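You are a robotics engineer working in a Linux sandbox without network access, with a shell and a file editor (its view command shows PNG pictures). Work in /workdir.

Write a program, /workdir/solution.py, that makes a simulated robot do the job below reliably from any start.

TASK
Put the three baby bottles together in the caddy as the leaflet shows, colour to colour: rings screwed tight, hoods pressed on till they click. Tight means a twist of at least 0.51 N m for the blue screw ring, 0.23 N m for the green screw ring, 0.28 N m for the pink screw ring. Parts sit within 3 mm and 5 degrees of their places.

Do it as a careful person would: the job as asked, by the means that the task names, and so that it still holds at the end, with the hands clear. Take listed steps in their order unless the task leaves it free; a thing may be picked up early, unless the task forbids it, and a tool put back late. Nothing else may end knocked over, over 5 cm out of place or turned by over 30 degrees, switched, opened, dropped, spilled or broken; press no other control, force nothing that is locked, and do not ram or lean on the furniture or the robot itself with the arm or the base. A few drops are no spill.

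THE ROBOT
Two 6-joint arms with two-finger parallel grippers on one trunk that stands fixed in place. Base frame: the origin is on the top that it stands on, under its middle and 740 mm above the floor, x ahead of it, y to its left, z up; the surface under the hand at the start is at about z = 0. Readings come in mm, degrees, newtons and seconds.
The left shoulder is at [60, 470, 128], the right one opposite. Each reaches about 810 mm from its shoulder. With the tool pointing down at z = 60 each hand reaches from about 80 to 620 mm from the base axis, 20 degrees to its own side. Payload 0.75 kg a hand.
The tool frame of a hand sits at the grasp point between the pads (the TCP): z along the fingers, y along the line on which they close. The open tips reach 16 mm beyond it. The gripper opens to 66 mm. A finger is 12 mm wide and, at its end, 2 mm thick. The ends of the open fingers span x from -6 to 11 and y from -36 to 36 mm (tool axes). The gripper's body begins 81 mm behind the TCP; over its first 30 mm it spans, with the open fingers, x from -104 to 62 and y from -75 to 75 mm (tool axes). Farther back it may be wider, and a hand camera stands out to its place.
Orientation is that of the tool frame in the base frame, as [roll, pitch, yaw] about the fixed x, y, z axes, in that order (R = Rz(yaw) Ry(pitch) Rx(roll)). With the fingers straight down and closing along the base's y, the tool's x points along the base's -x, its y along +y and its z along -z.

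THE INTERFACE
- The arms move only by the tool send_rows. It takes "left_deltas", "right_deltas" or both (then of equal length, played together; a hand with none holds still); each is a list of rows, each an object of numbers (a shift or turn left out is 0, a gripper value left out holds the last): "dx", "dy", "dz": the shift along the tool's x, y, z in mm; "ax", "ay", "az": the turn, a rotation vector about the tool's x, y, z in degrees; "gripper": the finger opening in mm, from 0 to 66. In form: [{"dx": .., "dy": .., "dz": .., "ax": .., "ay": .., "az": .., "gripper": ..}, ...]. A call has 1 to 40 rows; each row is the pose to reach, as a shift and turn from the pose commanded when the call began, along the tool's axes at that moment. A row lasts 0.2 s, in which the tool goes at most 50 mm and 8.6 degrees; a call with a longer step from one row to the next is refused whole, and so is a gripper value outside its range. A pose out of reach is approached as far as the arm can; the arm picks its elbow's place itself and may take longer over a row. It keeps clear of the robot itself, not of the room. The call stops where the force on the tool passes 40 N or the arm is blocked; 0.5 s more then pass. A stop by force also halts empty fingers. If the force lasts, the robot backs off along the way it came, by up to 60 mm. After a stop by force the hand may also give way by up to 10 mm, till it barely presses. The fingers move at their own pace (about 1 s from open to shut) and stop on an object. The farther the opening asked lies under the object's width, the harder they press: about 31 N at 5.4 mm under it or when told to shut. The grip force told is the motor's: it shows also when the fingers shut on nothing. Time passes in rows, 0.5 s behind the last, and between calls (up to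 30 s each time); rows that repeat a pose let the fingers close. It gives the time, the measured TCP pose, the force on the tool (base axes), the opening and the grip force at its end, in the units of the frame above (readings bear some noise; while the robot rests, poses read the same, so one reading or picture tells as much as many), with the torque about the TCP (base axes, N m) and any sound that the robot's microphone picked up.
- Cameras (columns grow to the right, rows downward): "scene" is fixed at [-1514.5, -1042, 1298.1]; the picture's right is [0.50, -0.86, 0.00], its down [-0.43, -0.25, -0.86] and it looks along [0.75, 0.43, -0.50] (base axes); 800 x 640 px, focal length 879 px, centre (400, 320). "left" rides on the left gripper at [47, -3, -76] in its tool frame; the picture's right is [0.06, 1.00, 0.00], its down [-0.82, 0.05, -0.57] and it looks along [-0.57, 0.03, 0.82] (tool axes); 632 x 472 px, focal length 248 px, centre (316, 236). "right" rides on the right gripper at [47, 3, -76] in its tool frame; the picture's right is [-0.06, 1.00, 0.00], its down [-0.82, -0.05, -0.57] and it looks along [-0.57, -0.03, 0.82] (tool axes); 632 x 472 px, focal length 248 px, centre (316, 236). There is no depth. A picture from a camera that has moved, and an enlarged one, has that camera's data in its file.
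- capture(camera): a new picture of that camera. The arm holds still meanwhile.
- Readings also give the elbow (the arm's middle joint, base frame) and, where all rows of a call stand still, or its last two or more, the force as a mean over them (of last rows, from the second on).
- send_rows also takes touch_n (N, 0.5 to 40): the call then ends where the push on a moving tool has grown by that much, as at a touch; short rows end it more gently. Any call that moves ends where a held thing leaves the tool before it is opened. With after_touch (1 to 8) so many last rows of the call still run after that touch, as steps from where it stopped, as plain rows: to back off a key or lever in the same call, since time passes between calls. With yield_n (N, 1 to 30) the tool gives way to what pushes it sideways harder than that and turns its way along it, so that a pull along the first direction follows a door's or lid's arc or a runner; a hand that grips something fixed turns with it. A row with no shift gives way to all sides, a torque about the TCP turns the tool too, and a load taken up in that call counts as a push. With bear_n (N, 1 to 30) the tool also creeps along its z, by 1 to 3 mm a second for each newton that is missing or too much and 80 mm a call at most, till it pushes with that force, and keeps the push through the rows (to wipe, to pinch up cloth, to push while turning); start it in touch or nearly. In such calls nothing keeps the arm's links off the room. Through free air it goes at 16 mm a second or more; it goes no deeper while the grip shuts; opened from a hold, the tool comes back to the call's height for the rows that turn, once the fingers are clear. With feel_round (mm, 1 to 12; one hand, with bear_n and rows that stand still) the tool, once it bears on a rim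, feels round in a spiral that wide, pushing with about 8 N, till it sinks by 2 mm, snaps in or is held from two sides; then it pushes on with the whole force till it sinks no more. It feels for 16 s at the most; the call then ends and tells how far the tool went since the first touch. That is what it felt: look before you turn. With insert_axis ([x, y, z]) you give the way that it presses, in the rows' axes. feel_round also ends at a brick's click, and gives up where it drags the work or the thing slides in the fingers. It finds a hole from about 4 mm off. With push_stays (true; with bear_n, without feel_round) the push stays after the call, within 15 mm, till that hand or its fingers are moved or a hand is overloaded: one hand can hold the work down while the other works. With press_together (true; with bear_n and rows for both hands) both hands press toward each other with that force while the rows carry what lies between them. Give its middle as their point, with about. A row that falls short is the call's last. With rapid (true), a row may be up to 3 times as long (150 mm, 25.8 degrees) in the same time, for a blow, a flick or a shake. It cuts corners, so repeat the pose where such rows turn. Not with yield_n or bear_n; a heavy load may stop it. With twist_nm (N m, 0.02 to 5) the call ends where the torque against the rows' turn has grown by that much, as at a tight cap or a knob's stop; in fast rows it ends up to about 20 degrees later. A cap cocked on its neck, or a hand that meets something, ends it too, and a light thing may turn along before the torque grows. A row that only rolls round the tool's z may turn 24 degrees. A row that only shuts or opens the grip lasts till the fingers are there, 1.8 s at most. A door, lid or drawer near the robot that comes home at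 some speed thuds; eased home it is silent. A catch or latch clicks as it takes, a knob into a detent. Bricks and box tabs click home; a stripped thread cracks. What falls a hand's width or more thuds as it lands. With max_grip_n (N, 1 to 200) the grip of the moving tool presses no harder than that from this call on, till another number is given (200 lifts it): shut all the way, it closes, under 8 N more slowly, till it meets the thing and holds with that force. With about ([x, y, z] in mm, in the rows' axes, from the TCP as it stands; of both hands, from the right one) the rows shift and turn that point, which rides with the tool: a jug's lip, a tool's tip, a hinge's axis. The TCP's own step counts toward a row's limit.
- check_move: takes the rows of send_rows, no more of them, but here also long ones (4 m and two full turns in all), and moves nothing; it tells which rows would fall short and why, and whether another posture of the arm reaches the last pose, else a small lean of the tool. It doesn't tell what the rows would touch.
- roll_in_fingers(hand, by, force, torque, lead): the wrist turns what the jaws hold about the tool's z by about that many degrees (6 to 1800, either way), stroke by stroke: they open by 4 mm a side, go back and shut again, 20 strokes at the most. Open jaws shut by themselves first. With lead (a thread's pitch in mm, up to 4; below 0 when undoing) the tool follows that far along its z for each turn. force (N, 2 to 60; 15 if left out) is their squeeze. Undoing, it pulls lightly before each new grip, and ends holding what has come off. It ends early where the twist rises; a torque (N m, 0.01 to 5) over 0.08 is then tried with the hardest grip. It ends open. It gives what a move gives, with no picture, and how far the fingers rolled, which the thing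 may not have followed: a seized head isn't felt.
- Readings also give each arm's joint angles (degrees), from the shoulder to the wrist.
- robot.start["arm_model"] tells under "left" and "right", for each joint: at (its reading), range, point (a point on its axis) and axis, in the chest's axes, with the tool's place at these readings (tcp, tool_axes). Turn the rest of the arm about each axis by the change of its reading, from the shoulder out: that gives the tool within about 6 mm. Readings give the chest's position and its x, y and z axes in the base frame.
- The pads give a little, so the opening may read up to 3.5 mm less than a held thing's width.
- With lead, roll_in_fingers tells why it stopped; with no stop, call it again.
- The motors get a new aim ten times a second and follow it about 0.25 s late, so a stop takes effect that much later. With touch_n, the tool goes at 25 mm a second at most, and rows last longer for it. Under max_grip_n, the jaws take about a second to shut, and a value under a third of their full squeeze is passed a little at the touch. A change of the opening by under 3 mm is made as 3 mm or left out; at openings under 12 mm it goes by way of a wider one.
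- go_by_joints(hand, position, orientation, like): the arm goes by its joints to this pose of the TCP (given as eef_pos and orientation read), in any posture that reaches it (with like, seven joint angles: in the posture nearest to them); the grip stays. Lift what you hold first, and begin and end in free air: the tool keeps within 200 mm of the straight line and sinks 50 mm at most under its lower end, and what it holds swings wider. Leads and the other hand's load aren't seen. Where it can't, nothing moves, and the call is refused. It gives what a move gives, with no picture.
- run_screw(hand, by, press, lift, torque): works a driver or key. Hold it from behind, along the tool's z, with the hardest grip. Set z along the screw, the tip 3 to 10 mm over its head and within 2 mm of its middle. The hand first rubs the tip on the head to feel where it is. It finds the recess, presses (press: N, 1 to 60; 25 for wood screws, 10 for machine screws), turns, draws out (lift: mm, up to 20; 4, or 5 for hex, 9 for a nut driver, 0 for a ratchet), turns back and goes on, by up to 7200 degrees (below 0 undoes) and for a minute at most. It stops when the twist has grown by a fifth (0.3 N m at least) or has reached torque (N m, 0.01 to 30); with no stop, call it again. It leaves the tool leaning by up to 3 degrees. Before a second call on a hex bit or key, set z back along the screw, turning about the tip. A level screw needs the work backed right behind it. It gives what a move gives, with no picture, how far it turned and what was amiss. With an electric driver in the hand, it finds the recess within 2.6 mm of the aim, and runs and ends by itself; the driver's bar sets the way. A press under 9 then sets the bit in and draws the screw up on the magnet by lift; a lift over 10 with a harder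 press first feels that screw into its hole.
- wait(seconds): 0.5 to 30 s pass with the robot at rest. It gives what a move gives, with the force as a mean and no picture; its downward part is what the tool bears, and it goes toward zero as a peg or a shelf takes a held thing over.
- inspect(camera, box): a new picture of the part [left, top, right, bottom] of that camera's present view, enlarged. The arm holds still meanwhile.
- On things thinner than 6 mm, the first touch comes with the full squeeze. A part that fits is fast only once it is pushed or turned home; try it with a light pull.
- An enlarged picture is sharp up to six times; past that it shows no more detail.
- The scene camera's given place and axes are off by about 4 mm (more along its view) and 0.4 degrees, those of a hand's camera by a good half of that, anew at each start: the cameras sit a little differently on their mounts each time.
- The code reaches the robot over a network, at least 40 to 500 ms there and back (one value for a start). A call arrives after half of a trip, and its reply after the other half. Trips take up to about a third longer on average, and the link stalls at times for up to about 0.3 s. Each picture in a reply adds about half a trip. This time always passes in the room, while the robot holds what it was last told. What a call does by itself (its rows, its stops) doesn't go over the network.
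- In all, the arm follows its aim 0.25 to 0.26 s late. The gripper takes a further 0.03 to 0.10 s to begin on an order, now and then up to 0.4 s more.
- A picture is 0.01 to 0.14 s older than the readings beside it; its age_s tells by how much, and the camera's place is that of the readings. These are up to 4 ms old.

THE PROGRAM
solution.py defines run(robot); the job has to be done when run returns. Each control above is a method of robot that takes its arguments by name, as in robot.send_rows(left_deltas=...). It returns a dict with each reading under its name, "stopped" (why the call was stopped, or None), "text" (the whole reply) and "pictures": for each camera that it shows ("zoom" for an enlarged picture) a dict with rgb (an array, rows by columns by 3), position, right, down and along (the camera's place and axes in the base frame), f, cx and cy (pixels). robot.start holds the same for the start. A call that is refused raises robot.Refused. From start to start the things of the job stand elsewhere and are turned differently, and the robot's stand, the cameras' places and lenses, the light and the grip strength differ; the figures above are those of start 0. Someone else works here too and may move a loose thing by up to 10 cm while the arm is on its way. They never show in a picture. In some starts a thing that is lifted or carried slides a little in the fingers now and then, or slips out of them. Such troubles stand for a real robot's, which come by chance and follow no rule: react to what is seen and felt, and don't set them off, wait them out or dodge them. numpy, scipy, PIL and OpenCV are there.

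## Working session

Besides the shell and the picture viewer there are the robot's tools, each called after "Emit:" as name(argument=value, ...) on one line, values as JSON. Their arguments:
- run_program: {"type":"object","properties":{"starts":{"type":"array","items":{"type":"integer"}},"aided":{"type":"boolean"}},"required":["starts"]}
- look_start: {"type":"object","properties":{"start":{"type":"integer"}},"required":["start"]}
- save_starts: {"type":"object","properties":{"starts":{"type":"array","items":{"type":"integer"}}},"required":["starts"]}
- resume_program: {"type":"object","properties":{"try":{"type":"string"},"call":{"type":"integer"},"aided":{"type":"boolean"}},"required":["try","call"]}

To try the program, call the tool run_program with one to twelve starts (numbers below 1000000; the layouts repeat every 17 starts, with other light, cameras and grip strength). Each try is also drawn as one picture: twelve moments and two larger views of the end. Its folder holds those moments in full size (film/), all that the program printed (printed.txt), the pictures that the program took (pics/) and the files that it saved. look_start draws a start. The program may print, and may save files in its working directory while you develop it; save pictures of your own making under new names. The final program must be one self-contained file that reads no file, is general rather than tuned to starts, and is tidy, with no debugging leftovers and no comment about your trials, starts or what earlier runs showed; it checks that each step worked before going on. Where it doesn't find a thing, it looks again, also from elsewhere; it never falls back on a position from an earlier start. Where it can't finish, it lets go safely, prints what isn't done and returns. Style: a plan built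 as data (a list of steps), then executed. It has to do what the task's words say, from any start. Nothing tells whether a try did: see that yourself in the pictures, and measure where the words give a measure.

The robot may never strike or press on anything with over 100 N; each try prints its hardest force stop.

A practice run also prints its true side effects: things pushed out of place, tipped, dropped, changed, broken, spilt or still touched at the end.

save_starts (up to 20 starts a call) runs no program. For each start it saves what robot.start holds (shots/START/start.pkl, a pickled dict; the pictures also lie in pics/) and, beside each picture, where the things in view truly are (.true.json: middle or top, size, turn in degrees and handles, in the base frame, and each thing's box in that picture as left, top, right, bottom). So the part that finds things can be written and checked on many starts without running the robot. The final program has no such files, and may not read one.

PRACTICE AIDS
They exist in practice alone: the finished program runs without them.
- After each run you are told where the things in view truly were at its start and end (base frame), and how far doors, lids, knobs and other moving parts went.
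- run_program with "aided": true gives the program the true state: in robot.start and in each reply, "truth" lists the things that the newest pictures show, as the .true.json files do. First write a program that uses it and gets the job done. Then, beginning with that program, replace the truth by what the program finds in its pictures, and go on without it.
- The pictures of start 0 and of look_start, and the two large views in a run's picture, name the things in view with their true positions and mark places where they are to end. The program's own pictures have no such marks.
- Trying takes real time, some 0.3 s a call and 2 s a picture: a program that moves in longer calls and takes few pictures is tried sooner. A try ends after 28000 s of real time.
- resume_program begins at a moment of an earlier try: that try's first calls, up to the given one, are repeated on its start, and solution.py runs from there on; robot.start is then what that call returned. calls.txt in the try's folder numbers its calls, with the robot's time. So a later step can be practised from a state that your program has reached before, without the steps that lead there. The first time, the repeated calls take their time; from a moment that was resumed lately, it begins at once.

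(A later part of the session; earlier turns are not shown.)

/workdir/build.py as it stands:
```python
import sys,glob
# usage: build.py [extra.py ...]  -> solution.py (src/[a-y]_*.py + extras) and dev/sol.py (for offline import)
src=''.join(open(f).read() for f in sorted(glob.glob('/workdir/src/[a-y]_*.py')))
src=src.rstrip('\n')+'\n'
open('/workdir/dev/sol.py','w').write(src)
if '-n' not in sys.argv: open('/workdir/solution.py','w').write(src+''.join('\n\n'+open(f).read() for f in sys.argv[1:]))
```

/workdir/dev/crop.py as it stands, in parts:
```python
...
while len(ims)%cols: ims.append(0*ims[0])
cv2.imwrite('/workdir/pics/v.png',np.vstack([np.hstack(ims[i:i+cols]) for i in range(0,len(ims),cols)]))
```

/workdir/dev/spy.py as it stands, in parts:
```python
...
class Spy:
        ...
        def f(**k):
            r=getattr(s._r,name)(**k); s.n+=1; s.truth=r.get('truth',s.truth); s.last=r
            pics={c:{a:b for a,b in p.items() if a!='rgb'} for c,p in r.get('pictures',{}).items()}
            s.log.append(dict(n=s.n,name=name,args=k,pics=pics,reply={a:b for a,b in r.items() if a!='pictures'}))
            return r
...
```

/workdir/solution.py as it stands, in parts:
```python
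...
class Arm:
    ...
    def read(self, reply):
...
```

```bash
cd /workdir; sed -n 341,680p src/f_job.py; cat dev/spy.py dev/h1.py res.py
```

```text
        """Look for a lost part on top of a stack, where it may sit askew."""
        fits = [[picture.fit([pose], self.room.standing(thing), give=(1, 1, 1), sway=(2, 2, 2))
                 for pose in askew(self.seat(thing, stack))]
                for picture in self.slanting_pictures(stack, thing.kind)]
        support = np.mean([[fit.support for fit in row] for row in fits], 0)
        if thing.lost and support.max() > (0.7 if thing.kind == "teat" else 0.55):
            thing.put(fits[-1][support.argmax()].thing)

    def search(self, thing):
        """Look for a lost part: on the stack that it was over, around its last place, then all over."""
        for stack in self.stacks.values():
            if thing in self.loose() and thing.base[2] > 5 and norm((stack[0].base - thing.middle)[:2]) < 35:
                self.examine(thing, stack)
                if not thing.lost:
                    return
        arms, eyes = sorted(self.arms, key=lambda arm: norm(arm.pose()[0] - thing.base)), []
        for arm in arms:
            for distance in (270, 340):
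                with suppress(Trouble):
                    point = np.r_[thing.middle[:2], 40]
                    self.go(*self.planner.viewpoint(arm, point, distance, (-10, 0, 10), eyes))
                    eyes.append(self.look(self.busy).eye)
                if not thing.lost:
                    return
        for arm in arms:
            for view in VIEWS:
                with suppress(Trouble):
                    self.go(arm, view_posture(arm, view))
                    self.look(arm)
                if not thing.lost:
                    return
        print(f"the {thing} is nowhere to be seen")
        thing.lost = False

    def find_lost(self):
        for thing in self.room.standing():
            if thing.lost:
                self.search(thing)

    def locate(self, picture, things):
        """Set the place of a part or a stack by a picture."""
        fit = picture.fit(things, self.room.standing(*things) + picture.held, give=(6, 6, 1.5), sway=(0.2, 0.2, 5))
        if not fit.good:
            things[0].lost = True
            self.notice_caddy(picture)
            raise Trouble(f"the {things[0]} is not where it was")
        self.shift(things, fit.thing)

    @staticmethod
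    def shift(things, found):
        """Slide things over the table until the first is where it was found."""
        shift = (found.base - things[0].base) * [1, 1, 0]
        for thing in things:
            thing.base, thing.lost = thing.base + shift, False
        if 20 < things[0].tilt < 160:
            things[0].axis = found.axis

    def see_load(self, arm, picture):
        """Measure how the part sits in the fingers: as it was gripped, slid down, or swung round."""
        def fit(slid, swung, mm):
            guess = arm.in_hand.moved(0, spin(1, swung), PINCH).moved(*picture.tool).moved(-slid * UP)
            found = picture.fit([guess], give=(mm, 0.4, mm), sway=(0.7, 1.5 * mm, 0.7), frame=picture.tool[1])
            found.worth = found.support - 0.06 * (slid > 0) - 0.01 * slid - 0.25 * (mm > 1)
            return found

        arm.in_hand.dent = np.array([0, max(1 - arm.gap / HANDLING[arm.load.kind].soft, 0), 0])
        fits = [fit(slid, 0, 0.7) for slid in (0, 2.5, 5, 7.5, 10)]
        if max(found.support for found in fits) < 0.6:
            fits += [fit(0, swung, 4) for swung in (0, -12, 12, -25, 25, -45, 45)]
        best = max(fits, key=lambda found: found.worth + found.good)
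        if not best.good:
            raise Trouble(f"the {arm.load} is not seen in the fingers")
        arm.in_hand, picture.held = in_tool(best.thing, *picture.tool), [best.thing]

    def check_top(self, stack):
        """By slanting pictures: whether the top part of a stack sits in its place."""
        top = stack[-1]
        for picture in self.slanting_pictures(stack, top.kind):
            fit = picture.fit([top], self.room.standing(top), give=(1, 1, 4), sway=(3, 3, 0))
            off = fit.thing.middle - top.middle
            if (fit.support > (0.7 if top.kind == "teat" else 0.45) and fit.thing.tilt < 6
                    and norm(off[:2]) < 3 and -5 < off[2] < 3):
                return True
        return False

    # -- picking and placing

    def seat(self, thing, stack):
        return Thing(thing.kind, thing.colour, [*stack[-1].base[:2], PLATE_TOP + HANDLING[thing.kind].seat])

    def pick(self, arm, thing, lean):
        yaw = self.planner.best_yaw(arm, self.planner.pick_ease(arm, thing, lean), grasp(thing, YAWS, lean))
        self.go(arm, arm.solve(*backed(*grasp(thing, yaw, lean), BACK)))
        for distance, leeway in ((35, 15), (8, 5)):
            before = thing.moved(0)
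            self.locate(self.look(arm), [thing])
            if norm(thing.base - before.base) > leeway or angle_between(thing.axis, before.axis) > 20:
                raise Trouble(f"the {thing} has moved")
            p, R = grasp(thing, yaw, lean)
            arm.line(*backed(p, R, (p - arm.pose()[0]) @ R[:, 2] - 8))
            arm.line(*backed(p, R, distance))
        arm.settle(p, R, 1.2, 1.5)
        pose = arm.pose()
        arm.grip(0, HANDLING[thing.kind].squeeze)
        self.check_hold(arm, thing)
        arm.load, arm.lean, held = thing, lean, in_tool(thing, *pose)
        arm.in_hand = held.moved([0, -held.at(HANDLING[thing.kind].pinch)[1], 0])
        arm.line(p + 35 * UP, R, 10)

    def check_hold(self, arm, thing):
        low, high = HANDLING[thing.kind].gaps
        if not low < arm.gap < high:
            thing.lost = True
            raise Trouble(f"the {thing} is not in the fingers")

    def poses_at(self, arm, goal, under, yaw=None):
        """The yaw with which to put the load down, and the tool's poses at its goal and over it."""
        if yaw is None:
            ease = self.planner.place_ease(arm, arm.load, goal, under, arm.lean, arm.in_hand)
            yaw = self.planner.best_yaw(arm, ease, place_poses(goal, under, arm.in_hand, YAWS, arm.lean)[1])
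        return yaw, *place_poses(goal, under, arm.in_hand, yaw, arm.lean)

    def place(self, arm, stack):
        """Put the load on top of a stack."""
        thing, handling = arm.load, HANDLING[arm.load.kind]
        for _ in range(4):
            before, axis = self.seat(thing, stack), arm.in_hand.axis
            yaw, _, over = self.poses_at(arm, before, stack)
            self.go(arm, self.planner.peeking(arm, before, stack, *over))
            self.check_hold(arm, thing)
            picture = self.look(arm)
            self.see_load(arm, picture)
            self.locate(picture, stack)
            goal = self.seat(thing, stack)
            if norm(goal.base - before.base) > 10 or angle_between(axis, arm.in_hand.axis) > 10:
                continue
            _, (p, R), over = self.poses_at(arm, goal, stack, yaw)
            arm.line(*over)
            arm.settle(over[0] - 12 * UP, R, 2, 4)
            arm.settle(p + (handling.entry + 7) * UP, R, 0.8, 3)
            if self.set_down(arm, p + handling.drop * UP, R, [1.5, 2.5, 3.5]):
                if thing.kind == "teat":    # its plug is too short for the height to tell that it is in
                    self.rub(arm, p, R, 3)
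                return self.let_go(arm, goal)
            arm.line(*over)
        raise Trouble(f"the {thing} does not go into its place")

    def lay_down(self, arm, stand):
        """Put the load on the table, to be picked up anew."""
        thing = arm.load
        yaw, _, over = self.poses_at(arm, stand, [])
        self.go(arm, arm.solve(*over))
        with suppress(Trouble):
            self.see_load(arm, self.look(arm))
        _, down, over = self.poses_at(arm, stand, [], yaw)
        arm.line(*over)
        self.set_down(arm, *down, [])
        self.let_go(arm, stand)
        thing.lost = True

    def set_down(self, arm, p, R, radii):
        """Lower the load; where it catches on a rim, rub it round at these radii until it slips in."""
        for _ in range(20):
            high = arm.pose()[0][2] - p[2]
            step = min(high + 3, 9)
            arm.bear(arm.straight(p + (high - step) * UP, R, 4))
            now = arm.pose()[0][2] - p[2]
            if now < 0 or now < 2.5 and step < 9:
                return True
            if high - now < 0.4 * step:
                if not radii:
                    break
                self.rub(arm, p + now * UP, R, radii.pop(0))
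        return False

    @staticmethod
    def rub(arm, p, R, radius):
        circle = radius * heading(np.arange(0, 361, 30))
        arm.bear(arm.solve(p + np.vstack([circle, 0 * UP]), R), -6 * UP)

    def let_go(self, arm, place):
        arm.grip(OPEN)
        arm.load.put(place)
        arm.load = arm.in_hand = None
        arm.line(*backed(*arm.pose(), 45))

    def put(self, kind, colour):
        """Add a part to the stack of its colour."""
        stack = self.stacks[colour]
        if stack[-1].kind != kind:
            self.fetch(kind, stack)
        self.find_lost()
        if not self.check_top(stack):
            stack.pop().lost = True
            raise Trouble(f"the {kind} does not sit in its place")

    def fetch(self, kind, stack):
        """Take a part to the top of a stack, by way of other places on the table if need be."""
        for _ in range(5):
            self.find_lost()
            thing = min((t for t in self.loose() if t.kind == kind and t.colour in (stack[0].colour, "cream")),
                        key=lambda t: norm(t.base - stack[0].base))
            goal, grasps = self.seat(thing, stack), self.planner.grasps(thing)
            carry = self.planner.carry(thing, grasps, goal, stack) if thing.tilt < 60 else None
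            if carry:
                break
            stand, (arm, lean) = self.planner.relay(thing, grasps, goal, stack)
            self.pick(arm, thing, lean)
            self.lay_down(arm, stand)
        else:
            raise Trouble(f"the {thing} cannot be brought to stand")
        arm, lean = carry
        self.pick(arm, thing, lean)
        self.place(arm, stack)
        stack.append(thing)

    def recover(self):
        """After trouble: get the hand clear and empty."""
        arm = self.busy
        if arm.load:
            try:
                arm.grip(0, HANDLING[arm.load.kind].squeeze)
                self.check_hold(arm, arm.load)
            except Trouble:
                arm.load.put(arm.in_hand.moved(*arm.pose()))
                arm.load.lost = True
                arm.load = arm.in_hand = None
        if not arm.load:
            arm.relax()
            arm.grip(OPEN)
        p, R = arm.pose()
        if p[2] < 200:
            with suppress(Trouble):
                arm.line(*((p + 45 * UP, R) if arm.load else backed(p, R, 50)))
        if arm.load:
            for spot in self.planner.free_spots(arm.load, p):
                for tilt in RESTS[arm.load.kind]:
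                    stand = resting(arm.load.kind, arm.load.colour, spot, tilt)
                    if self.planner.place_ease(arm, arm.load, stand, [], arm.lean, arm.in_hand).max() > CRAMPED:
                        return self.lay_down(arm, stand)
            raise Trouble(f"there is no place to put the {arm.load} down")

    # -- screwing a ring tight

    def take_ring(self, ring, how, yaw):
        how.arm.settle(*ring_grasp(ring, yaw, how.lean), 1.5, 1.5)
        how.arm.grip(0)
        self.check_hold(how.arm, ring)
        how.arm.relax()

    def run_down(self, ring, how):
        """Turn the ring down its thread, pressing so that the bottle doesn't turn along."""
        arm, floor = how.arm, PLATE_TOP + HANDLING["ring"].seat - THREAD_DEPTH
        left = 360 * (ring.base[2] - floor) / THREAD_LEAD + 130
        while left > 0:
            self.take_ring(ring, how, how.first)
            by = min(left, how.first - how.last)
            path = arm.solve(*wrenched(arm.pose(), ring, UP, 0, sweep(0, by)))
            arm.bear([path[0], *path], -18 * UP)
            arm.relax()
            arm.grip(OPEN - 4)
            left -= by
            ring.base[2] = max(floor, ring.base[2] - by * THREAD_LEAD / 360)
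            arm.follow(arm.solve(*ring_grasp(ring, sweep(how.first - by, how.first if left else how.yaw), how.lean)))

    def wrench(self, ring, how, harder):
        """Tilt the bottle until it jams in its cup, and twist the ring; tell whether it got tight."""
        arm, doubt = how.arm, 0.1 + 0.002 * abs(how.lean)     # the joints' friction shows in the torque
        wanted = max(1.3 - 0.1 * self.planner.setbacks, 1) * TIGHT_NM[ring.colour] + doubt
        self.take_ring(ring, how, how.yaw)
        start, twist, torque = arm.pose(), 0.0, 0.0
        held = lambda tilt, twist: arm.solve(*wrenched(start, ring, how.way, tilt, twist))
        turned = lambda: arm.pose()[1] @ start[1].T
        with suppress(Trouble):
            arm.bear([arm.q] * 2, -15 * UP)
            while torque < wanted and twist < 19:
                arm.bear([held(jamming_tilt(ring), twist)] * 2, (5 + harder) * how.way - (20 + 2 * harder) * UP)
                before, torque = torque, max(torque, arm.torque @ turned() @ UP)
                if twist and torque < before + 0.07 and norm(arm.force) < 31:     # the bottle slips
                    harder = min(harder + 1, 5)
                twist += np.clip((wanted - torque) / 0.07, 2, 4)
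        twist = -turn_of(turned())[2]
        arm.bear([held(5, twist), held(0, twist), held(0, twist)], -12 * UP)
        arm.relax()
        arm.grip(OPEN - 4)
        return torque >= wanted

    def tighten(self, kind, colour):
        self.find_lost()
        stack = self.stacks[colour]
        ring, middle = stack[-1], self.stacks["green"][0].base
        row = unit(self.stacks["pink"][0].base - middle)
        inward = [way for way in (row, -row) if way @ (ring.base - middle) < CUP_PITCH / 2]
        how = self.planner.screwing(stack, inward)
        arm, before = how.arm, lambda distance: backed(*ring_grasp(ring, how.first, how.lean), distance)
        self.go(arm, arm.solve(*before(BACK)))
        self.locate(self.look(arm), stack)
        arm.line(*before(BACK - 10))
        arm.line(*before(8))
        self.run_down(ring, how)
        proofs = 1 if abs(how.lean) <= 10 else 2    # a leaning hand feels the twist less surely
        for stroke in range(proofs + 2):
            if proofs:
                proofs -= self.wrench(ring, how, stroke)
        arm.line(*backed(*arm.pose(), 45))
        if not self.check_top(stack) or proofs:
            raise Trouble(f"the {ring} is not tight")

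    # -- pressing a hood on

    def press(self, kind, colour):
        """Press on the top of a stack with shut fingers, harder and harder, until it clicks."""
        self.find_lost()
        stack = self.stacks[colour]
        arm, yaw, lean = self.planner.pressing(stack)
        hood, above = stack[-1], lambda height: poking(stack[-1], yaw, lean, height)
        self.go(arm, arm.solve(*above(40)))
        self.locate(self.look(arm), stack)
        arm.grip(0, 10)
        arm.settle(*above(10), 1.5, 3)
        for force in range(10, 47, 6):
            try:
                arm.bear([arm.solve(*above(0))] * 2, -force * UP)
            finally:
                hood.clicked |= "snap" in arm.heard
            if hood.clicked:
                break
        arm.line(*above(30))
        arm.grip(OPEN)
        if not (self.check_top(stack) and hood.clicked):
            raise Trouble(f"the {hood} has not clicked on")
import pickle
np.set_printoptions(precision=2,suppress=True,linewidth=170)
class Spy:
    def __init__(s,r):
        s._r=r; s.start=dict(r.start); s.Refused=r.Refused; s.log=[]; s.truth=r.start.get('truth'); s.n=0; s.pics=[]
    def __getattr__(s,name):
        def f(**k):
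            r=getattr(s._r,name)(**k); s.n+=1; s.truth=r.get('truth',s.truth); s.last=r
            pics={c:{a:b for a,b in p.items() if a!='rgb'} for c,p in r.get('pictures',{}).items()}
            s.log.append(dict(n=s.n,name=name,args=k,pics=pics,reply={a:b for a,b in r.items() if a!='pictures'}))
            return r
        return f
    def save(s): pickle.dump(s.log,open('log.pkl','wb'))
    def find(s,name,near=(0,0)):
        return min([t for t in s.truth if all(w in t['name'] for w in name.split())],key=lambda t:norm(np.array(t['centre'][:2])-near[:2]))
import base64,copy,time,traceback,sys
STATE=None
def tname(t): return {'bottle':f'{t.colour} baby bottle','teat':'teat','ring':f'{t.colour} screw ring','hood':f'{t.colour} hood','cup':'caddy'}[t.kind]
def brief(t): return f"{t['centre']} yaw {t['yaw']} tilt {t['tilt']}"
def trace(g,job):
    def tr(t):
        try: return brief(g.find(tname(t),t.base))
        except Exception: return '?'
    def wrap(cls,name,show):
        f=getattr(cls,name)
        def w(s,*a,**k):
            r=f(s,*a,**k); x=show(s,r,*a,**k)
            if x: print(f'  [{g.n}]',x)
            return r
        setattr(cls,name,w)
    def shot(s,r,things,*a,**k):
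        who=sys._getframe(2).f_code.co_name
        if who=='fit': who='see_load'
        if not job.stacks or who not in('see_load','look','locate','check_top') or who=='look' and r.support>=.45: return
        T=lambda t:(t.kind,t.colour,t.base,t.axis,t.dent); a=list(a); others=a[0] if a else ()
        FITS.append(dict(n=g.n,who=who,hand=s.arm.name,q=s.q,gap=s.gap,things=[T(t) for t in things],others=[T(t) for t in others],a=a[1:],k=k,got=[T(t) for t in r.things],sup=r.support,truth=g.truth))
        if who=='see_load' and k['give'][0]>1: return
        return f'fit {things[-1].kind} {who} sup {r.support:.2f} seen {r.seen:.2f} d {(r.thing.middle-things[0].middle).round(1)} -> {r.things[-1].middle.round(1)} tilt {r.thing.tilt:.1f} | {tr(r.things[-1])}'
    wrap(Picture,'fit',shot)
    wrap(Job,'see_load',lambda s,r,arm,p:f'load {p.held[0].middle.round(1)} tilt {p.held[0].tilt:.1f} gap {arm.gap}')
    wrap(Job,'search',lambda s,r,t:f'search {t} {t.middle.round(1)} axis {t.axis.round(2)} tilt {t.tilt:.0f} | {tr(t)}')
    wrap(Job,'examine',lambda s,r,t,st:f'examine {t} {not t.lost}')
    nt=Job.notice
    def notice(p,t,o):
        nt(p,t,o); print(f'  [{g.n}] notice {t} {not t.lost} {t.middle.round(1)} axis {t.axis.round(2)} | {tr(t)}')
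    Job.notice=staticmethod(notice)
    wrap(Job,'pick',lambda s,r,arm,t,lean:f'picked {t} {arm.name} lean {lean} gap {arm.gap} | {tr(t)}')
    wrap(Job,'let_go',lambda s,r,arm,goal:f'placed {goal} at {goal.middle.round(1)} | {tr(goal)}')
    wrap(Job,'look_around',lambda s,r:f'survey {[a.offset.round(1) for a in s.arms]}')
    wrap(Planner,'relay',lambda s,r,t,*a:f'relay {t} tilt {t.tilt:.0f} to {r[0].middle.round()} tilt {r[0].tilt:.0f} by {r[1][0].name} {r[1][1]}')
    wrap(Planner,'screwing',lambda s,r,st,w:f'screwing {r[0].name} lean {r[1]} {r[2]}..{r[3]} wedge {r[4]} {r[5]}')
    wrap(Planner,'pressing',lambda s,r,st:f'pressing {r[0].name} yaw {r[1]} lean {r[2]}')
    def bear(s,r,path,push=0*UP,**k):
        who=sys._getframe(2).f_code.co_name
        if who in WHO:
            t=min((st[1] for st in job.stacks.values()),key=lambda t:norm(t.base-s.pose()[0]))
            try: a,b,c=g.find(t.colour+' ring'),g.find(t.colour+' baby'),g.find('caddy')
            except Exception: return f'{who} push {push.round()} T {s.torque} F {s.force}'
            return f"{who} push {push.round()} T {s.torque} Tz {-s.torque@s.pose()[1][:,2]:.2f} F {s.force} {norm(s.force):.0f} ringz {a['centre'][2]} rel {(a['yaw']-b['yaw'])%360:.0f} byaw {b['yaw']} tilt {b['tilt']} cad {c['centre'][:2]} {c['yaw']} {s.heard}"
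        if who=='set_down': return f'down {len(path)} at {(s.pose()[0]+s.pose()[1]@s.in_hand.base).round(1)} F {s.force} | {tr(s.in_hand.moved(*s.pose()))}'
        if who=='press': return f'press {push[2]} F {s.force} at {s.pose()[0].round(1)} {s.heard}'
    wrap(Arm,'bear',bear)
    wrap(Arm,'read',lambda s,r,reply:(reply.get('heard') or reply.get('stopped')) and f"HEARD {reply.get('heard')} STOP {reply.get('stopped')}")
def flat(job):
    T=job.room.things; ix=lambda t:T.index(t)
    return dict(things=[(t.kind,t.colour,t.base,t.axis) for t in T],lost=[t.lost for t in T],stacks={c:[ix(t) for t in s] for c,s in job.stacks.items()},leaflet=job.room.leaflet,busy=job.arms.index(job.busy),
        arms=[{k:v for k,v in a.__dict__.items() if k not in('robot','load','in_hand')} for a in job.arms])
def unflat(job,S):
    T=job.room.things=[Thing(*t) for t in S['things']]; job.stacks={c:[T[i] for i in s] for c,s in S['stacks'].items()}; job.room.leaflet=S['leaflet']; job.room.floor=0
    for t,l in zip(T,S.get('lost',[])): t.lost=l
    job.busy=job.arms[S.get('busy',0)]
    for a,d in zip(job.arms,S['arms']): a.__dict__.update(d)
def run(robot):
  g=Spy(robot); t0=time.time(); states={}; notes=[]; k=0
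  try:
    if STATE:
        first,g.n,S=pickle.loads(base64.b64decode(STATE))
        Arm.__init__=lambda s,r,n:s.__dict__.update(robot=r,load=None,in_hand=None)
    else: first=0
    job=Job(g); trace(g,job)
    if STATE: unflat(job,S)
    for k,(action,*args) in list(enumerate(PLAN))[first:LAST]:
        print(f'== {k} {action} {args} n={g.n} real {time.time()-t0:.0f}')
        for attempt in range(TRIES):
            job.planner.setbacks=attempt
            if job.stacks and not any(a.load for a in job.arms): states[k+attempt/10]=(g.n,0,copy.deepcopy(flat(job))); pickle.dump(states,open('states.pkl','wb'))
            try: getattr(job,action)(*args); break
            except (Trouble,g.Refused) as e:
                print('TROUBLE',g.n,e); notes.append(f'{k}@{g.n} {str(e)[4:60]}')
                if attempt==TRIES-1 or STOP and STOP in str(e): raise
            for _ in range(3):
                try: job.recover(); break
                except (Trouble,g.Refused) as e: print('TROUBLE in recover',g.n,e); notes.append(f'rec@{g.n} {str(e)[4:60]}')
    for a in job.arms: job.park(a)
    k='DONE'
  except Exception as e: print('TROUBLE',e); traceback.print_exc(file=sys.stdout)
  finally:
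    g.save(); pickle.dump(FITS,open('fits.pkl','wb')); print('.'*PAD); print('RESULT',k,'calls',g.n,'real',round(time.time()-t0),notes)
LAST=99
STOP=None
TRIES=4
PAD=3000
if STATE: PAD=0
FITS=[]
WHO=('wrench',)
import sys,pickle,base64,os
# res.py run step [last] [extra]
run,k=sys.argv[1],float(sys.argv[2]); last=int(sys.argv[3]) if len(sys.argv)>3 else 99
n,_,S=pickle.load(open(f'/workdir/runs/{run}/states.pkl','rb'))[k]
k=int(k)+(int(run[:3])<42)
open('/tmp/state.py','w').write(f'STATE={base64.b64encode(pickle.dumps((k,n,S)))!r}\nLAST={last}\n')
os.system('cd /workdir; python3 build.py dev/spy.py dev/h1.py /tmp/state.py '+' '.join(sys.argv[4:])); print('resume at call',n)
```

```bash
cd /workdir; python3 build.py; python3 -c "import ast;ast.parse(open('solution.py').read())"; awk 'length>120' solution.py | wc -l; python3 -m pyflakes solution.py 2>&1 | head; mkdir -p keep; cp solution.py keep/v059.py
```

```text
1
python3.13: No module named pyflakes
```

Emit:
run_program(starts=[213,214,215,218,220,210])

```text
start 213: the program ran to its end; ended at 1036 s after 649 calls; force stops 0; side effects: none; picture: runs/059_start213/film.png
truly, at the start (base frame, mm): bottle caddy middle [327.0, -43.0, 17.0], turned -93.0 degrees; blue baby bottle middle [427.0, -244.0, 53.0], turned 98.0 degrees; bottle teat middle [340.0, 215.0, 20.0], turned -154.0 degrees; green baby bottle middle [130.0, -202.0, 53.0], turned -36.0 degrees; bottle teat middle [216.0, 15.0, 20.0], turned 57.0 degrees; pink baby bottle middle [245.0, -244.0, 53.0], turned 32.0 degrees; bottle teat middle [407.0, 417.0, 20.0], turned -174.0 degrees; blue screw ring middle [361.0, 301.0, 8.0], turned 77.0 degrees; blue bottle hood middle [175.0, -81.0, 26.0], turned -27.0 degrees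; green screw ring middle [104.0, 271.0, 8.0], turned 130.0 degrees; green bottle hood middle [213.0, -458.0, 26.0], turned -8.0 degrees; pink screw ring middle [295.0, 142.0, 8.0], turned 19.0 degrees; pink bottle hood middle [515.0, -369.0, 26.0], turned -154.0 degrees; baby bottle leaflet middle [580.0, -39.0, 133.0], turned -89.0 degrees
truly, at the end (base frame, mm): bottle caddy middle [325.0, -44.0, 17.0], turned -92.0 degrees; blue baby bottle middle [328.0, 40.0, 63.0], turned -7.0 degrees; bottle teat middle [323.0, -44.0, 132.0], turned 127.0 degrees; green baby bottle middle [324.0, -44.0, 63.0], turned 177.0 degrees; pink baby bottle middle [321.0, -128.0, 63.0], turned -92.0 degrees; blue screw ring middle [328.0, 40.0, 113.0], turned 82.0 degrees; blue bottle hood middle [328.0, 40.0, 135.0], turned -2.0 degrees; green screw ring middle [324.0, -44.0, 113.0], turned -73.0 degrees; green bottle hood middle [324.0, -44.0, 135.0], turned -91.0 degrees; pink bottle hood middle [321.0, -128.0, 135.0], turned -75.0 degrees
put teat blue: the teat does not sit in its place
all three bottles are put together

start 214: the program ran to its end; ended at 1067 s after 623 calls; force stops 0; side effects: none; picture: runs/059_start214/film.png
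truly, at the start (base frame, mm): bottle caddy middle [272.0, -91.0, 17.0], turned -176.0 degrees; blue baby bottle middle [280.0, -212.0, 53.0], turned 121.0 degrees; bottle teat middle [304.0, 37.0, 20.0], turned 132.0 degrees; green baby bottle middle [271.0, -361.0, 53.0], turned -163.0 degrees; bottle teat middle [217.0, 257.0, 20.0], turned 27.0 degrees; pink baby bottle middle [352.0, -364.0, 53.0], turned -140.0 degrees; bottle teat middle [345.0, 280.0, 20.0], turned -157.0 degrees; blue screw ring middle [318.0, 353.0, 8.0], turned 119.0 degrees; blue bottle hood middle [377.0, 39.0, 26.0], turned 84.0 degrees; green screw ring middle [114.0, 234.0, 8.0], turned 27.0 degrees; green bottle hood middle [499.0, -263.0, 26.0], turned -145.0 degrees; pink screw ring middle [141.0, 348.0, 8.0], turned 174.0 degrees; pink bottle hood middle [59.0, -131.0, 26.0], turned -107.0 degrees; baby bottle leaflet middle [577.0, 89.0, 133.0], turned -99.0 degrees
truly, at the end (base frame, mm): bottle caddy middle [272.0, -92.0, 17.0], turned -177.0 degrees; blue baby bottle middle [356.0, -87.0, 63.0], turned -17.0 degrees; bottle teat middle [355.0, -85.0, 132.0], turned -24.0 degrees; green baby bottle middle [272.0, -92.0, 63.0], turned 114.0 degrees; bottle teat middle [272.0, -92.0, 132.0], turned 23.0 degrees; pink baby bottle middle [188.0, -97.0, 63.0], turned -88.0 degrees; bottle teat middle [188.0, -98.0, 132.0], turned 164.0 degrees; blue screw ring middle [356.0, -87.0, 113.0], turned -174.0 degrees; blue bottle hood middle [356.0, -87.0, 135.0], turned 64.0 degrees; green screw ring middle [272.0, -92.0, 113.0], turned -151.0 degrees; green bottle hood middle [272.0, -92.0, 135.0], turned -152.0 degrees; pink screw ring middle [188.0, -97.0, 113.0], turned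 -31.0 degrees; pink bottle hood middle [188.0, -97.0, 135.0], turned 175.0 degrees
put ring blue: the blue ring is not in the fingers
all three bottles are put together

start 215: the program ran to its end; ended at 968 s after 647 calls; force stops 0; side effects: none; picture: runs/059_start215/film.png
truly, at the start (base frame, mm): bottle caddy middle [323.0, -52.0, 17.0], turned 95.0 degrees; blue baby bottle middle [97.0, -64.0, 53.0], turned -156.0 degrees; bottle teat middle [291.0, 297.0, 20.0], turned -58.0 degrees; green baby bottle middle [332.0, 183.0, 53.0], turned -47.0 degrees; bottle teat middle [137.0, 20.0, 20.0], turned 129.0 degrees; pink baby bottle middle [450.0, -261.0, 53.0], turned 13.0 degrees; bottle teat middle [411.0, 36.0, 20.0], turned -97.0 degrees; blue screw ring middle [101.0, 300.0, 8.0], turned 88.0 degrees; blue bottle hood middle [50.0, -269.0, 26.0], turned 56.0 degrees; green screw ring middle [419.0, 419.0, 8.0], turned -77.0 degrees; green bottle hood middle [453.0, -367.0, 26.0], turned -118.0 degrees; pink screw ring middle [409.0, 320.0, 8.0], turned 18.0 degrees; pink bottle hood middle [235.0, -338.0, 26.0], turned 145.0 degrees; baby bottle leaflet middle [614.0, 137.0, 133.0], turned -91.0 degrees
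truly, at the end (base frame, mm): bottle caddy middle [320.0, -59.0, 17.0], turned 96.0 degrees; blue baby bottle middle [329.0, -143.0, 63.0], turned 35.0 degrees; green baby bottle middle [321.0, -59.0, 63.0], turned 163.0 degrees; pink baby bottle middle [310.0, 24.0, 63.0], turned -54.0 degrees; blue screw ring middle [329.0, -143.0, 113.0], turned -100.0 degrees; blue bottle hood middle [329.0, -143.0, 135.0], turned -12.0 degrees; green screw ring middle [321.0, -59.0, 113.0], turned 56.0 degrees; green bottle hood middle [321.0, -59.0, 135.0], turned -126.0 degrees; pink screw ring middle [310.0, 24.0, 113.0], turned 28.0 degrees; pink bottle hood middle [310.0, 24.0, 135.0], turned 65.0 degrees
put teat green: the teat has moved
put teat green: the teat has moved
all three bottles are put together

start 218: the program ran to its end; ended at 1017 s after 606 calls; force stops 0; side effects: none; picture: runs/059_start218/film.png
truly, at the start (base frame, mm): bottle caddy middle [332.0, -25.0, 17.0], turned -94.0 degrees; blue baby bottle middle [330.0, -273.0, 53.0], turned 10.0 degrees; bottle teat middle [256.0, 233.0, 20.0], turned -163.0 degrees; green baby bottle middle [176.0, -80.0, 53.0], turned -137.0 degrees; bottle teat middle [197.0, 5.0, 20.0], turned 69.0 degrees; pink baby bottle middle [435.0, -298.0, 53.0], turned -64.0 degrees; bottle teat middle [230.0, 109.0, 20.0], turned -54.0 degrees; blue screw ring middle [397.0, 216.0, 8.0], turned 137.0 degrees; blue bottle hood middle [229.0, -277.0, 26.0], turned -165.0 degrees; green screw ring middle [432.0, 102.0, 8.0], turned 38.0 degrees; green bottle hood middle [364.0, -540.0, 26.0], turned -125.0 degrees; pink screw ring middle [418.0, 372.0, 8.0], turned -166.0 degrees; pink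 bottle hood middle [346.0, -369.0, 26.0], turned 48.0 degrees; baby bottle leaflet middle [602.0, 36.0, 133.0], turned -94.0 degrees
truly, at the end (base frame, mm): bottle caddy middle [330.0, -27.0, 17.0], turned -94.0 degrees; blue baby bottle middle [336.0, 57.0, 63.0], turned -95.0 degrees; bottle teat middle [324.0, -112.0, 132.0], turned -174.0 degrees; green baby bottle middle [330.0, -27.0, 63.0], turned 62.0 degrees; pink baby bottle middle [324.0, -111.0, 63.0], turned -162.0 degrees; bottle teat middle [329.0, -27.0, 132.0], turned -87.0 degrees; blue screw ring middle [336.0, 57.0, 113.0], turned 142.0 degrees; blue bottle hood middle [336.0, 57.0, 135.0], turned 115.0 degrees; green screw ring middle [330.0, -27.0, 113.0], turned 87.0 degrees; green bottle hood middle [330.0, -27.0, 135.0], turned -44.0 degrees; pink screw ring middle [324.0, -111.0, 113.0], turned -129.0 degrees; pink bottle hood middle [324.0, -111.0, 135.0], turned 125.0 degrees
put teat blue: the teat is not where it was
all three bottles are put together

start 220: the program ran to its end; ended at 876 s after 582 calls; force stops 0; side effects: none; picture: runs/059_start220/film.png
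truly, at the start (base frame, mm): bottle caddy middle [307.0, -118.0, 17.0], turned 101.0 degrees; blue baby bottle middle [38.0, -271.0, 53.0], turned -119.0 degrees; bottle teat middle [456.0, 154.0, 20.0], turned -48.0 degrees; green baby bottle middle [324.0, -304.0, 53.0], turned -70.0 degrees; bottle teat middle [190.0, -206.0, 20.0], turned -80.0 degrees; pink baby bottle middle [374.0, -493.0, 53.0], turned 35.0 degrees; bottle teat middle [312.0, 223.0, 20.0], turned 7.0 degrees; blue screw ring middle [440.0, -24.0, 8.0], turned -57.0 degrees; blue bottle hood middle [202.0, -622.0, 26.0], turned 66.0 degrees; green screw ring middle [373.0, 134.0, 8.0], turned -141.0 degrees; green bottle hood middle [310.0, -398.0, 26.0], turned -154.0 degrees; pink screw ring middle [67.0, -89.0, 8.0], turned -22.0 degrees; pink bottle hood middle [420.0, -409.0, 26.0], turned 15.0 degrees; baby bottle leaflet middle [608.0, -204.0, 133.0], turned -92.0 degrees
truly, at the end (base frame, mm): bottle caddy middle [305.0, -121.0, 17.0], turned 101.0 degrees; blue baby bottle middle [322.0, -203.0, 63.0], turned 102.0 degrees; bottle teat middle [305.0, -122.0, 132.0], turned -127.0 degrees; green baby bottle middle [305.0, -121.0, 63.0], turned 102.0 degrees; bottle teat middle [322.0, -204.0, 132.0], turned 138.0 degrees; pink baby bottle middle [289.0, -38.0, 63.0], turned -113.0 degrees; bottle teat middle [288.0, -37.0, 132.0], turned -30.0 degrees; blue screw ring middle [322.0, -203.0, 113.0], turned 23.0 degrees; blue bottle hood middle [322.0, -203.0, 135.0], turned 144.0 degrees; green screw ring middle [305.0, -121.0, 113.0], turned -9.0 degrees; green bottle hood middle [305.0, -121.0, 135.0], turned -177.0 degrees; pink screw ring middle [289.0, -38.0, 113.0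], turned -30.0 degrees; pink bottle hood middle [289.0, -38.0, 135.0], turned 124.0 degrees; baby bottle leaflet middle [608.0, -204.0, 133.0], turned -92.0 degrees
put ring blue: the blue ring has moved
all three bottles are put together

start 210: the program ran to its end; ended at 322 s after 221 calls; force stops 0; side effects: none; picture: runs/059_start210/film.png
truly, at the start (base frame, mm): bottle caddy middle [195.0, 26.0, 17.0], turned -13.0 degrees; blue baby bottle middle [288.0, -187.0, 53.0], turned 160.0 degrees; bottle teat middle [97.0, 305.0, 20.0], turned -95.0 degrees; green baby bottle middle [322.0, -86.0, 53.0], turned -101.0 degrees; bottle teat middle [432.0, 434.0, 20.0], turned -22.0 degrees; pink baby bottle middle [230.0, -85.0, 53.0], turned 168.0 degrees; bottle teat middle [115.0, 141.0, 20.0], turned -78.0 degrees; blue screw ring middle [344.0, 363.0, 8.0], turned -40.0 degrees; blue bottle hood middle [197.0, 143.0, 26.0], turned 103.0 degrees; green screw ring middle [369.0, 124.0, 8.0], turned -7.0 degrees; green bottle hood middle [152.0, -266.0, 26.0], turned 47.0 degrees; pink screw ring middle [287.0, 169.0, 8.0], turned 9.0 degrees; pink bottle hood middle [108.0, -149.0, 26.0], turned 94.0 degrees; baby bottle leaflet middle [575.0, 49.0, 133.0], turned -101.0 degrees
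truly, at the end (base frame, mm): bottle caddy middle [195.0, 27.0, 17.0], turned -13.0 degrees; blue baby bottle middle [113.0, 46.0, 63.0], turned -122.0 degrees; bottle teat middle [97.0, 305.0, 20.0], turned -95.0 degrees; green baby bottle middle [195.0, 27.0, 63.0], turned -93.0 degrees; bottle teat middle [432.0, 434.0, 20.0], turned -22.0 degrees; pink baby bottle middle [277.0, 9.0, 63.0], turned 148.0 degrees; bottle teat middle [112.0, 45.0, 133.0], turned -80.0 degrees; blue screw ring middle [344.0, 363.0, 8.0], turned -40.0 degrees; blue bottle hood middle [197.0, 143.0, 26.0], turned 103.0 degrees; green screw ring middle [369.0, 124.0, 8.0], turned -7.0 degrees; green bottle hood middle [152.0, -266.0, 26.0], turned 47.0 degrees; pink screw ring middle [287.0, 169.0, 8.0], turned 9.0 degrees; pink bottle hood middle [108.0, -149.0, 26.0], turned 94.0 degrees
put teat blue: the teat does not sit in its place
put teat blue: no hand can take the teat to its place
put teat blue: no hand can take the teat to its place
put teat blue: no hand can take the teat to its place
put teat blue: no hand can take the teat to its place
put teat blue: no hand can take the teat to its place
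put teat blue: no hand can take the teat to its place
put teat blue: no hand can take the teat to its place
not done: put teat blue, put teat green, put teat pink, put ring blue, tighten ring blue, put ring green, tighten ring green, put ring pink, tighten ring pink, put hood blue, press hood blue, put hood green, press hood green, put hood pink, press hood pink
```

```bash
cd /workdir; ls runs/059_start210/ runs/059_start210/pics | head -80; grep -n capture runs/059_start210/calls.txt | tail -30; cat dev/see.py dev/cache.py dev/off.py
```

```text
runs/059_start210/:
calls.txt
film
film.png
pics
printed.txt
solution.py

runs/059_start210/pics:
000_left.json
000_left.png
000_right.json
000_right.png
000_scene.json
000_scene.png
008_right.json
008_right.png
012_right.json
012_right.png
015_right.json
015_right.png
020_right.json
020_right.png
023_right.json
023_right.png
027_right.json
027_right.png
032_right.json
032_right.png
035_right.json
035_right.png
039_left.json
039_left.png
043_left.json
043_left.png
046_left.json
046_left.png
051_left.json
051_left.png
054_left.json
054_left.png
058_left.json
058_left.png
063_left.json
063_left.png
066_left.json
066_left.png
070_right.json
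070_right.png
074_right.json
074_right.png
085_right.json
085_right.png
106_right.json
106_right.png
109_right.json
109_right.png
113_right.json
113_right.png
122_right.json
122_right.png
135_right.json
135_right.png
138_right.json
138_right.png
142_right.json
142_right.png
151_right.json
151_right.png
168_right.json
168_right.png
175_left.json
175_left.png
178_left.json
178_left.png
187_left.json
187_left.png
200_left.json
200_left.png
203_left.json
43:43 54.4 s capture
46:46 58.0 s capture
49:49 62.5 s capture
53:53 69.8 s capture
56:56 72.5 s capture
59:59 91.3 s capture
62:62 94.2 s capture
71:71 108.2 s capture
89:89 129.9 s capture
92:92 133.8 s capture
95:95 136.7 s capture
103:103 148.5 s capture
114:114 162.7 s capture
117:117 166.1 s capture
120:120 169.0 s capture
128:128 178.1 s capture
144:144 197.0 s capture
150:150 207.3 s capture
153:153 210.2 s capture
161:161 224.6 s capture
172:172 244.0 s capture
175:175 247.8 s capture
178:178 250.4 s capture
184:184 256.1 s capture
187:187 264.6 s capture
190:190 271.6 s capture
193:193 277.4 s capture
196:196 283.0 s capture
202:202 296.7 s capture
205:205 300.7 s capture
import sys; sys.path.insert(0,'/workdir/dev')
from off import *
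# see.py who half run:n ...   overlay of the best fit of that kind
who,half=sys.argv[1],int(sys.argv[2]); ims=[]
for a in sys.argv[3:]:
    run,n=a.split(':'); job,p,F=shot(run,int(n)); F=[f for f in F if f['who']==who]
    print(a,[round(f['sup'],2) for f in F])
    for f in ([F[0]] if len(F)==1 else [F[0],max(F[1:],key=lambda f:f['sup'])]):
        T=[Thing(*t) for t in f['got']]; ims.append(zoom(p,T,T[-1].middle,half))
sheet(ims,min(len(ims),4),330)
import sys; sys.path.insert(0,'/workdir/dev')
from off import *
import os
def cases(run):
    fn=f'/tmp/cases_{run}.pkl'
    if os.path.exists(fn): return pickle.load(open(fn,'rb'))
    F=pickle.load(open(f'/workdir/runs/{run}/fits.pkl','rb')); st=pickle.load(open(f'/workdir/runs/{run}/states.pkl','rb'))
    L={l['n']:l for l in pickle.load(open(f'/workdir/runs/{run}/log.pkl','rb'))}
    caps=[m for m in L if L[m]['name']=='capture']; pics=run_pics(run)[-len(caps):]; out=[]
    for n in sorted({f['n'] for f in F}):
        if n not in caps: continue
        h,file=pics[caps.index(n)]; k=max(k for k in st if st[k][0]<=n); fs=[f for f in F if f['n']==n]
        out.append(dict(run=run,n=n,file=file,arm=dict(st[k][2]['arms'][h=='right'],gap=fs[0]['gap']),fits=fs,step=k))
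    pickle.dump(out,open(fn,'wb')); return out
def picture(c):
    a=Arm.__new__(Arm); a.__dict__.update(c['arm'],load=None,in_hand=None); p=Picture(a,loadpic(c['file'])); p.classify(); return p
def allcases(*pre): return [c for p in pre for f in sorted(glob.glob(f'/workdir/runs/{p}*/fits.pkl')) for c in cases(f.split('/')[3])]
TH=lambda ts:[Thing(*t) for t in ts]
def true_of(f,t):
    nm={'bottle':f'{t.colour} baby bottle','teat':'teat','ring':f'{t.colour} screw ring','hood':f'{t.colour} bottle hood'}[t.kind]
    c=[x for x in f['truth'] if all(w in x['name'] for w in nm.split())]
    return min(c,key=lambda x:norm(np.array(x['centre'])-t.middle)) if c else None
from sol import *
import pickle,truth_
np.set_printoptions(precision=1,suppress=True,linewidth=170)
class FR:
    def __init__(s,n): s.start=pickle.load(open(f'/workdir/shots/{n}/start.pkl','rb'))
def true_things(T):
    out=[];leaf=None
    for t in T:
        w=t['name'].split(); k=w[-1]; p=np.array([*t['centre'][:2],0.])
        if k in SECTIONS: out.append(Thing(k,w[0] if k!='teat' else 'cream',p))
        if k=='caddy': out+=[Thing('cup',c,p+heading(t['yaw'])*84*i+10*UP) for c,i in zip(COLOURS,(-1,0,1))]
        if k=='leaflet': n=heading(t['yaw']+90); leaf=(p-96.5*n,n)
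    return out,leaf
def world(n):
    r=FR(n); arms=[Arm(r,'left'),Arm(r,'right')]; room=Room(arms)
    T=truth_.things(n%17); room.things,room.leaflet=true_things(T)
    room.floor=0
    return room
import json,glob
def loadpic(f):
    d=json.load(open(f[:-4]+'.json')); d['rgb']=cv2.imread(f)[...,::-1].copy(); return d
def run_pics(run):
    return [(f.split('_')[-1][:-4],f) for f in sorted(glob.glob(f'/workdir/runs/{run}/pics/*.png')) if 'scene' not in f and '/000_' not in f and 'zoom' not in f]
def run_truth(run):
    out={}
    for l in pickle.load(open(f'/workdir/runs/{run}/log.pkl','rb'))[:56]:
        for t in l['reply'].get('truth',[]): out.setdefault((t['name'],tuple(t['centre'][:2])),t)
    return list(out.values())
SURV=['025_start4','025_start12']+[f'026_start{n}' for n in (32,33,25,23,18,28)]
def sheet(ims,cols,w,name='v'):
    ims=[cv2.resize(i,(w,w*i.shape[0]//i.shape[1]),interpolation=cv2.INTER_AREA if w<i.shape[1] else cv2.INTER_CUBIC) for i in ims]; h=max(i.shape[0] for i in ims)
    out=np.zeros((h*-(-len(ims)//cols),w*cols,3),np.uint8)
    for k,i in enumerate(ims): out[k//cols*h:k//cols*h+i.shape[0],k%cols*w:k%cols*w+w]=i
    cv2.imwrite(f'/workdir/pics/{name}.png',out[...,::-1])
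def survey_pics(run):
    n=int(run.split('start')[1]); r=FR(n); arms={h:Arm(r,h) for h in('left','right')}
    P=[Picture(arms[h],loadpic(f)) for h,f in run_pics(run)[:16]]
    for a in arms.values():
        learn_colours(a,[p for p in P if p.arm is a])
    for p in P: p.classify()
    return arms,P
def show_maps(p):
    m=dict(p.maps,hidden=p.hidden,cream=0*p.hidden); C=dict(pink=(255,60,160),blue=(40,100,255),green=(40,220,40),cream=(200,200,0),wood=(60,35,10),hidden=(0,60,60))
    return np.clip(sum(m[k][...,None]*np.array(c) for k,c in C.items()),0,255).astype(np.uint8)
def draw(p,things,im=None,scale=1,col=(255,255,0)):
    im=cv2.resize((p.tone**2).astype(np.uint8),None,fx=scale,fy=scale,interpolation=cv2.INTER_CUBIC) if im is None else im
    for t in things:
        if (t.middle-p.eye)@p.axes[:,2]<30: continue
        for u in p.project(t.outline(p.eye)[0])*scale:
            if 0<=u[0]<im.shape[1] and 0<=u[1]<im.shape[0]: im[int(u[1]),int(u[0])]=col
    return im
def calibrated(run):
    n=int(run.split('start')[1]); r=FR(n); arms={h:Arm(r,h) for h in('left','right')}
    cal,things,leaf=pickle.load(open(f'/tmp/cal_{run}.pkl','rb'))
    for h,a in arms.items(): a.offset,a.stand,a.mount,a.wood,a.vividness=cal[h]
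    P=[Picture(arms[h],loadpic(f)) for h,f in run_pics(run)[:16]]
    for p in P: p.classify()
    room=Room(list(arms.values())); room.things=[t.copy() for t in things]; room.leaflet=leaf; room.floor=0
    return room,P

Thing.copy=lambda t:t.moved(0)
def restore(run,k):
    S=pickle.load(open(f'/workdir/runs/{run}/states.pkl','rb'))[k][2]; job=Job(FR(int(run.split('start')[1])) if False else FR(0))
    T=job.room.things=[Thing(*t) for t in S['things']]; job.stacks={c:[T[i] for i in s] for c,s in S['stacks'].items()}; job.room.leaflet=S['leaflet']; job.room.floor=0
    for a,d in zip(job.arms,S['arms']): a.__dict__.update(d)
    return job
def pic(job,run,i,gap=66):
    h,f=run_pics(run)[i]; a=job.arms[h=='right']; a.gap=gap; p=Picture(a,loadpic(f)); p.classify(); return p
def moves(run,arms):
    """replay the log: yields (n, arm, q before, aims, q after, log entry)"""
    for l in pickle.load(open(f'/workdir/runs/{run}/log.pkl','rb')):
        if l['name']=='go_by_joints':
            a=arms[l['args']['hand']=='right']; a.aim=np.delete(l['args']['like'],2); a.read(l['reply'])
        if l['name']=='send_rows':
            h=[k.split('_')[0] for k in l['args'] if k.endswith('deltas')][0]; a=arms[h=='right']; q0=a.q; p0,R0=a.chain(a.aim)[:2]
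            rows=np.array([[r[k] for k in('dx','dy','dz','ax','ay','az')] for r in l['args'][h+'_deltas']])
            aims=np.vstack([a.aim,a.unchain(p0+rows[:,:3]@R0.T,R0@turn(rows[:,3:]))]); a.aim=aims[-1]; a.read(l['reply'])
            yield l['n'],a,q0,aims,a.q,l
def context(run,n):
    st=pickle.load(open(f'/workdir/runs/{run}/states.pkl','rb')); k=max(k for k in st if st[k][0]<=n)
    job=restore(run,k); job.planner=Planner(job.room)
    for t,l in zip(job.room.things,st[k][2].get('lost',[])): t.lost=l
    L={l['n']:l for l in pickle.load(open(f'/workdir/runs/{run}/log.pkl','rb'))}
    last=max((m for m in L if m<=n and 'left_eef_pos' in L[m]['reply']),default=None)
    if last:
        for a in job.arms: a.read(L[last]['reply'])
    return job,L
def shot(run,n):
    job,L=context(run,n); caps=[m for m in L if L[m]['name']=='capture']
    h,fn=run_pics(run)[-len(caps):][caps.index(n)]; p=Picture(job.arms[h=='right'],loadpic(fn)); p.classify()
    return job,p,[f for f in pickle.load(open(f'/workdir/runs/{run}/fits.pkl','rb')) if f['n']==n]
def zoom(p,things,centre,half=90,scale=3):
    im=draw(p,things,scale=scale); im=cv2.copyMakeBorder(im,*[half*scale]*4,0); c=(np.clip(p.project(centre),0,2*p.centre)*scale).astype(int)
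    return im[c[1]:c[1]+2*half*scale,c[0]:c[0]+2*half*scale]
```

View /workdir/runs/059_start210/film.png

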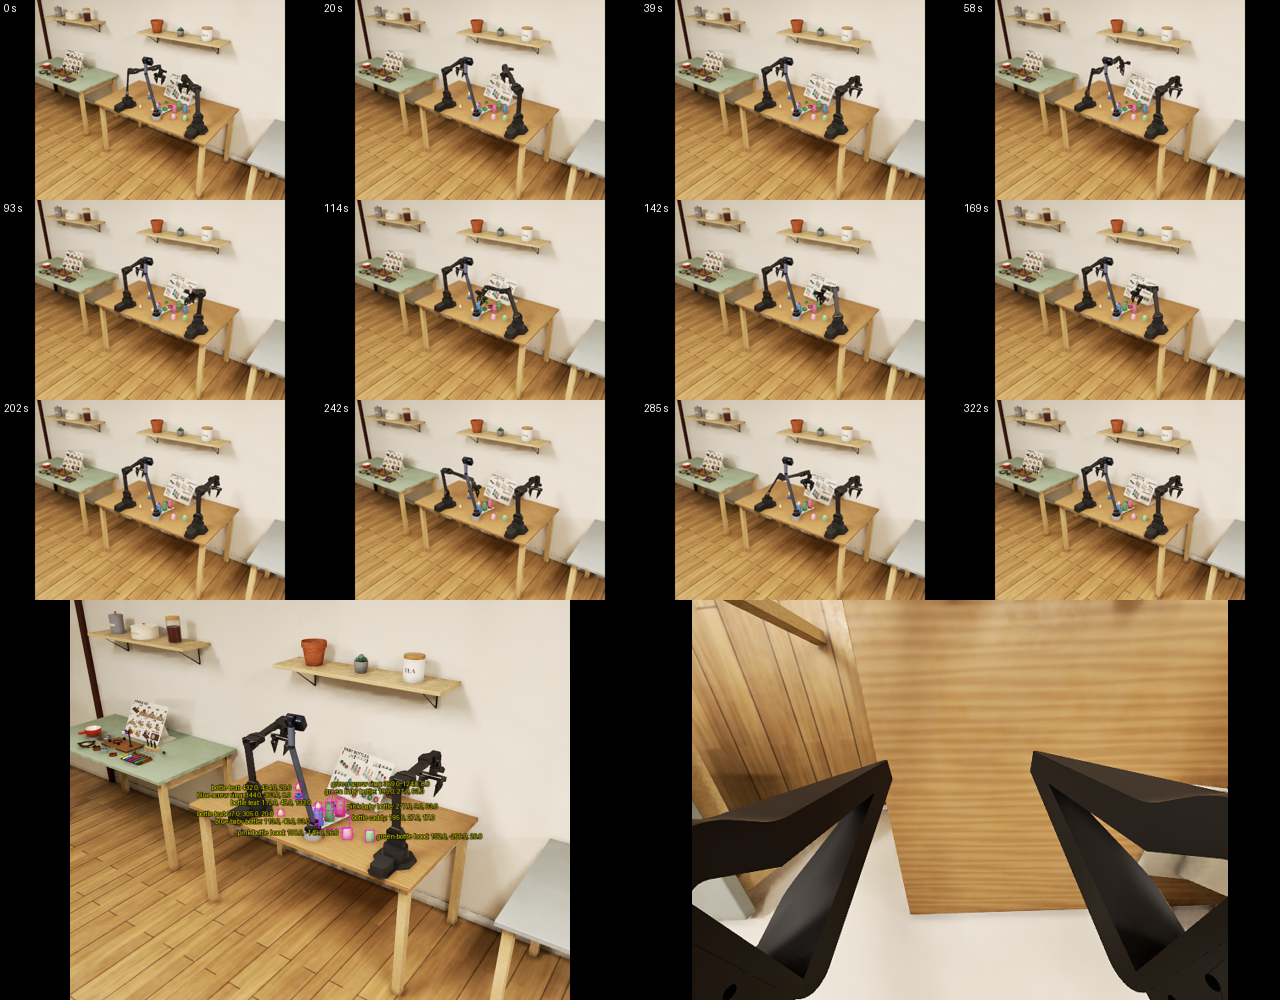

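```bash
cd /workdir; ls runs/059_start210/pics/*.png | tail -14; cat > dev/m.py <<'E'
import sys,cv2,numpy as np,glob
# m.py run first last [cols] : montage of the program's pictures by index from the list (python slice)
run,a,b=sys.argv[1],int(sys.argv[2]),int(sys.argv[3]); cols=int(sys.argv[4]) if len(sys.argv)>4 else 3
fs=[f for f in sorted(glob.glob(f'/workdir/runs/{run}/pics/*.png')) if a<=int(f.split('/')[-1][:3])<=b]
ims=[cv2.putText(cv2.imread(f),f.split('/')[-1],(5,20),0,.7,(0,0,255),2) for f in fs]
w=1264//cols; ims=[cv2.resize(i,(w,w*472//632),interpolation=cv2.INTER_AREA) for i in ims]
while len(ims)%cols: ims.append(0*ims[0])
cv2.imwrite('/workdir/pics/v.png',np.vstack([np.hstack(ims[i:i+cols]) for i in range(0,len(ims),cols)]))
E
python3 dev/m.py 059_start210 187 999 3
```

```text
runs/059_start210/pics/168_right.png
runs/059_start210/pics/175_left.png
runs/059_start210/pics/178_left.png
runs/059_start210/pics/187_left.png
runs/059_start210/pics/200_left.png
runs/059_start210/pics/203_left.png
runs/059_start210/pics/206_left.png
runs/059_start210/pics/213_left.png
runs/059_start210/pics/216_left.png
runs/059_start210/pics/220_left.png
runs/059_start210/pics/223_left.png
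runs/059_start210/pics/226_left.png
runs/059_start210/pics/233_right.png
runs/059_start210/pics/237_right.png
```

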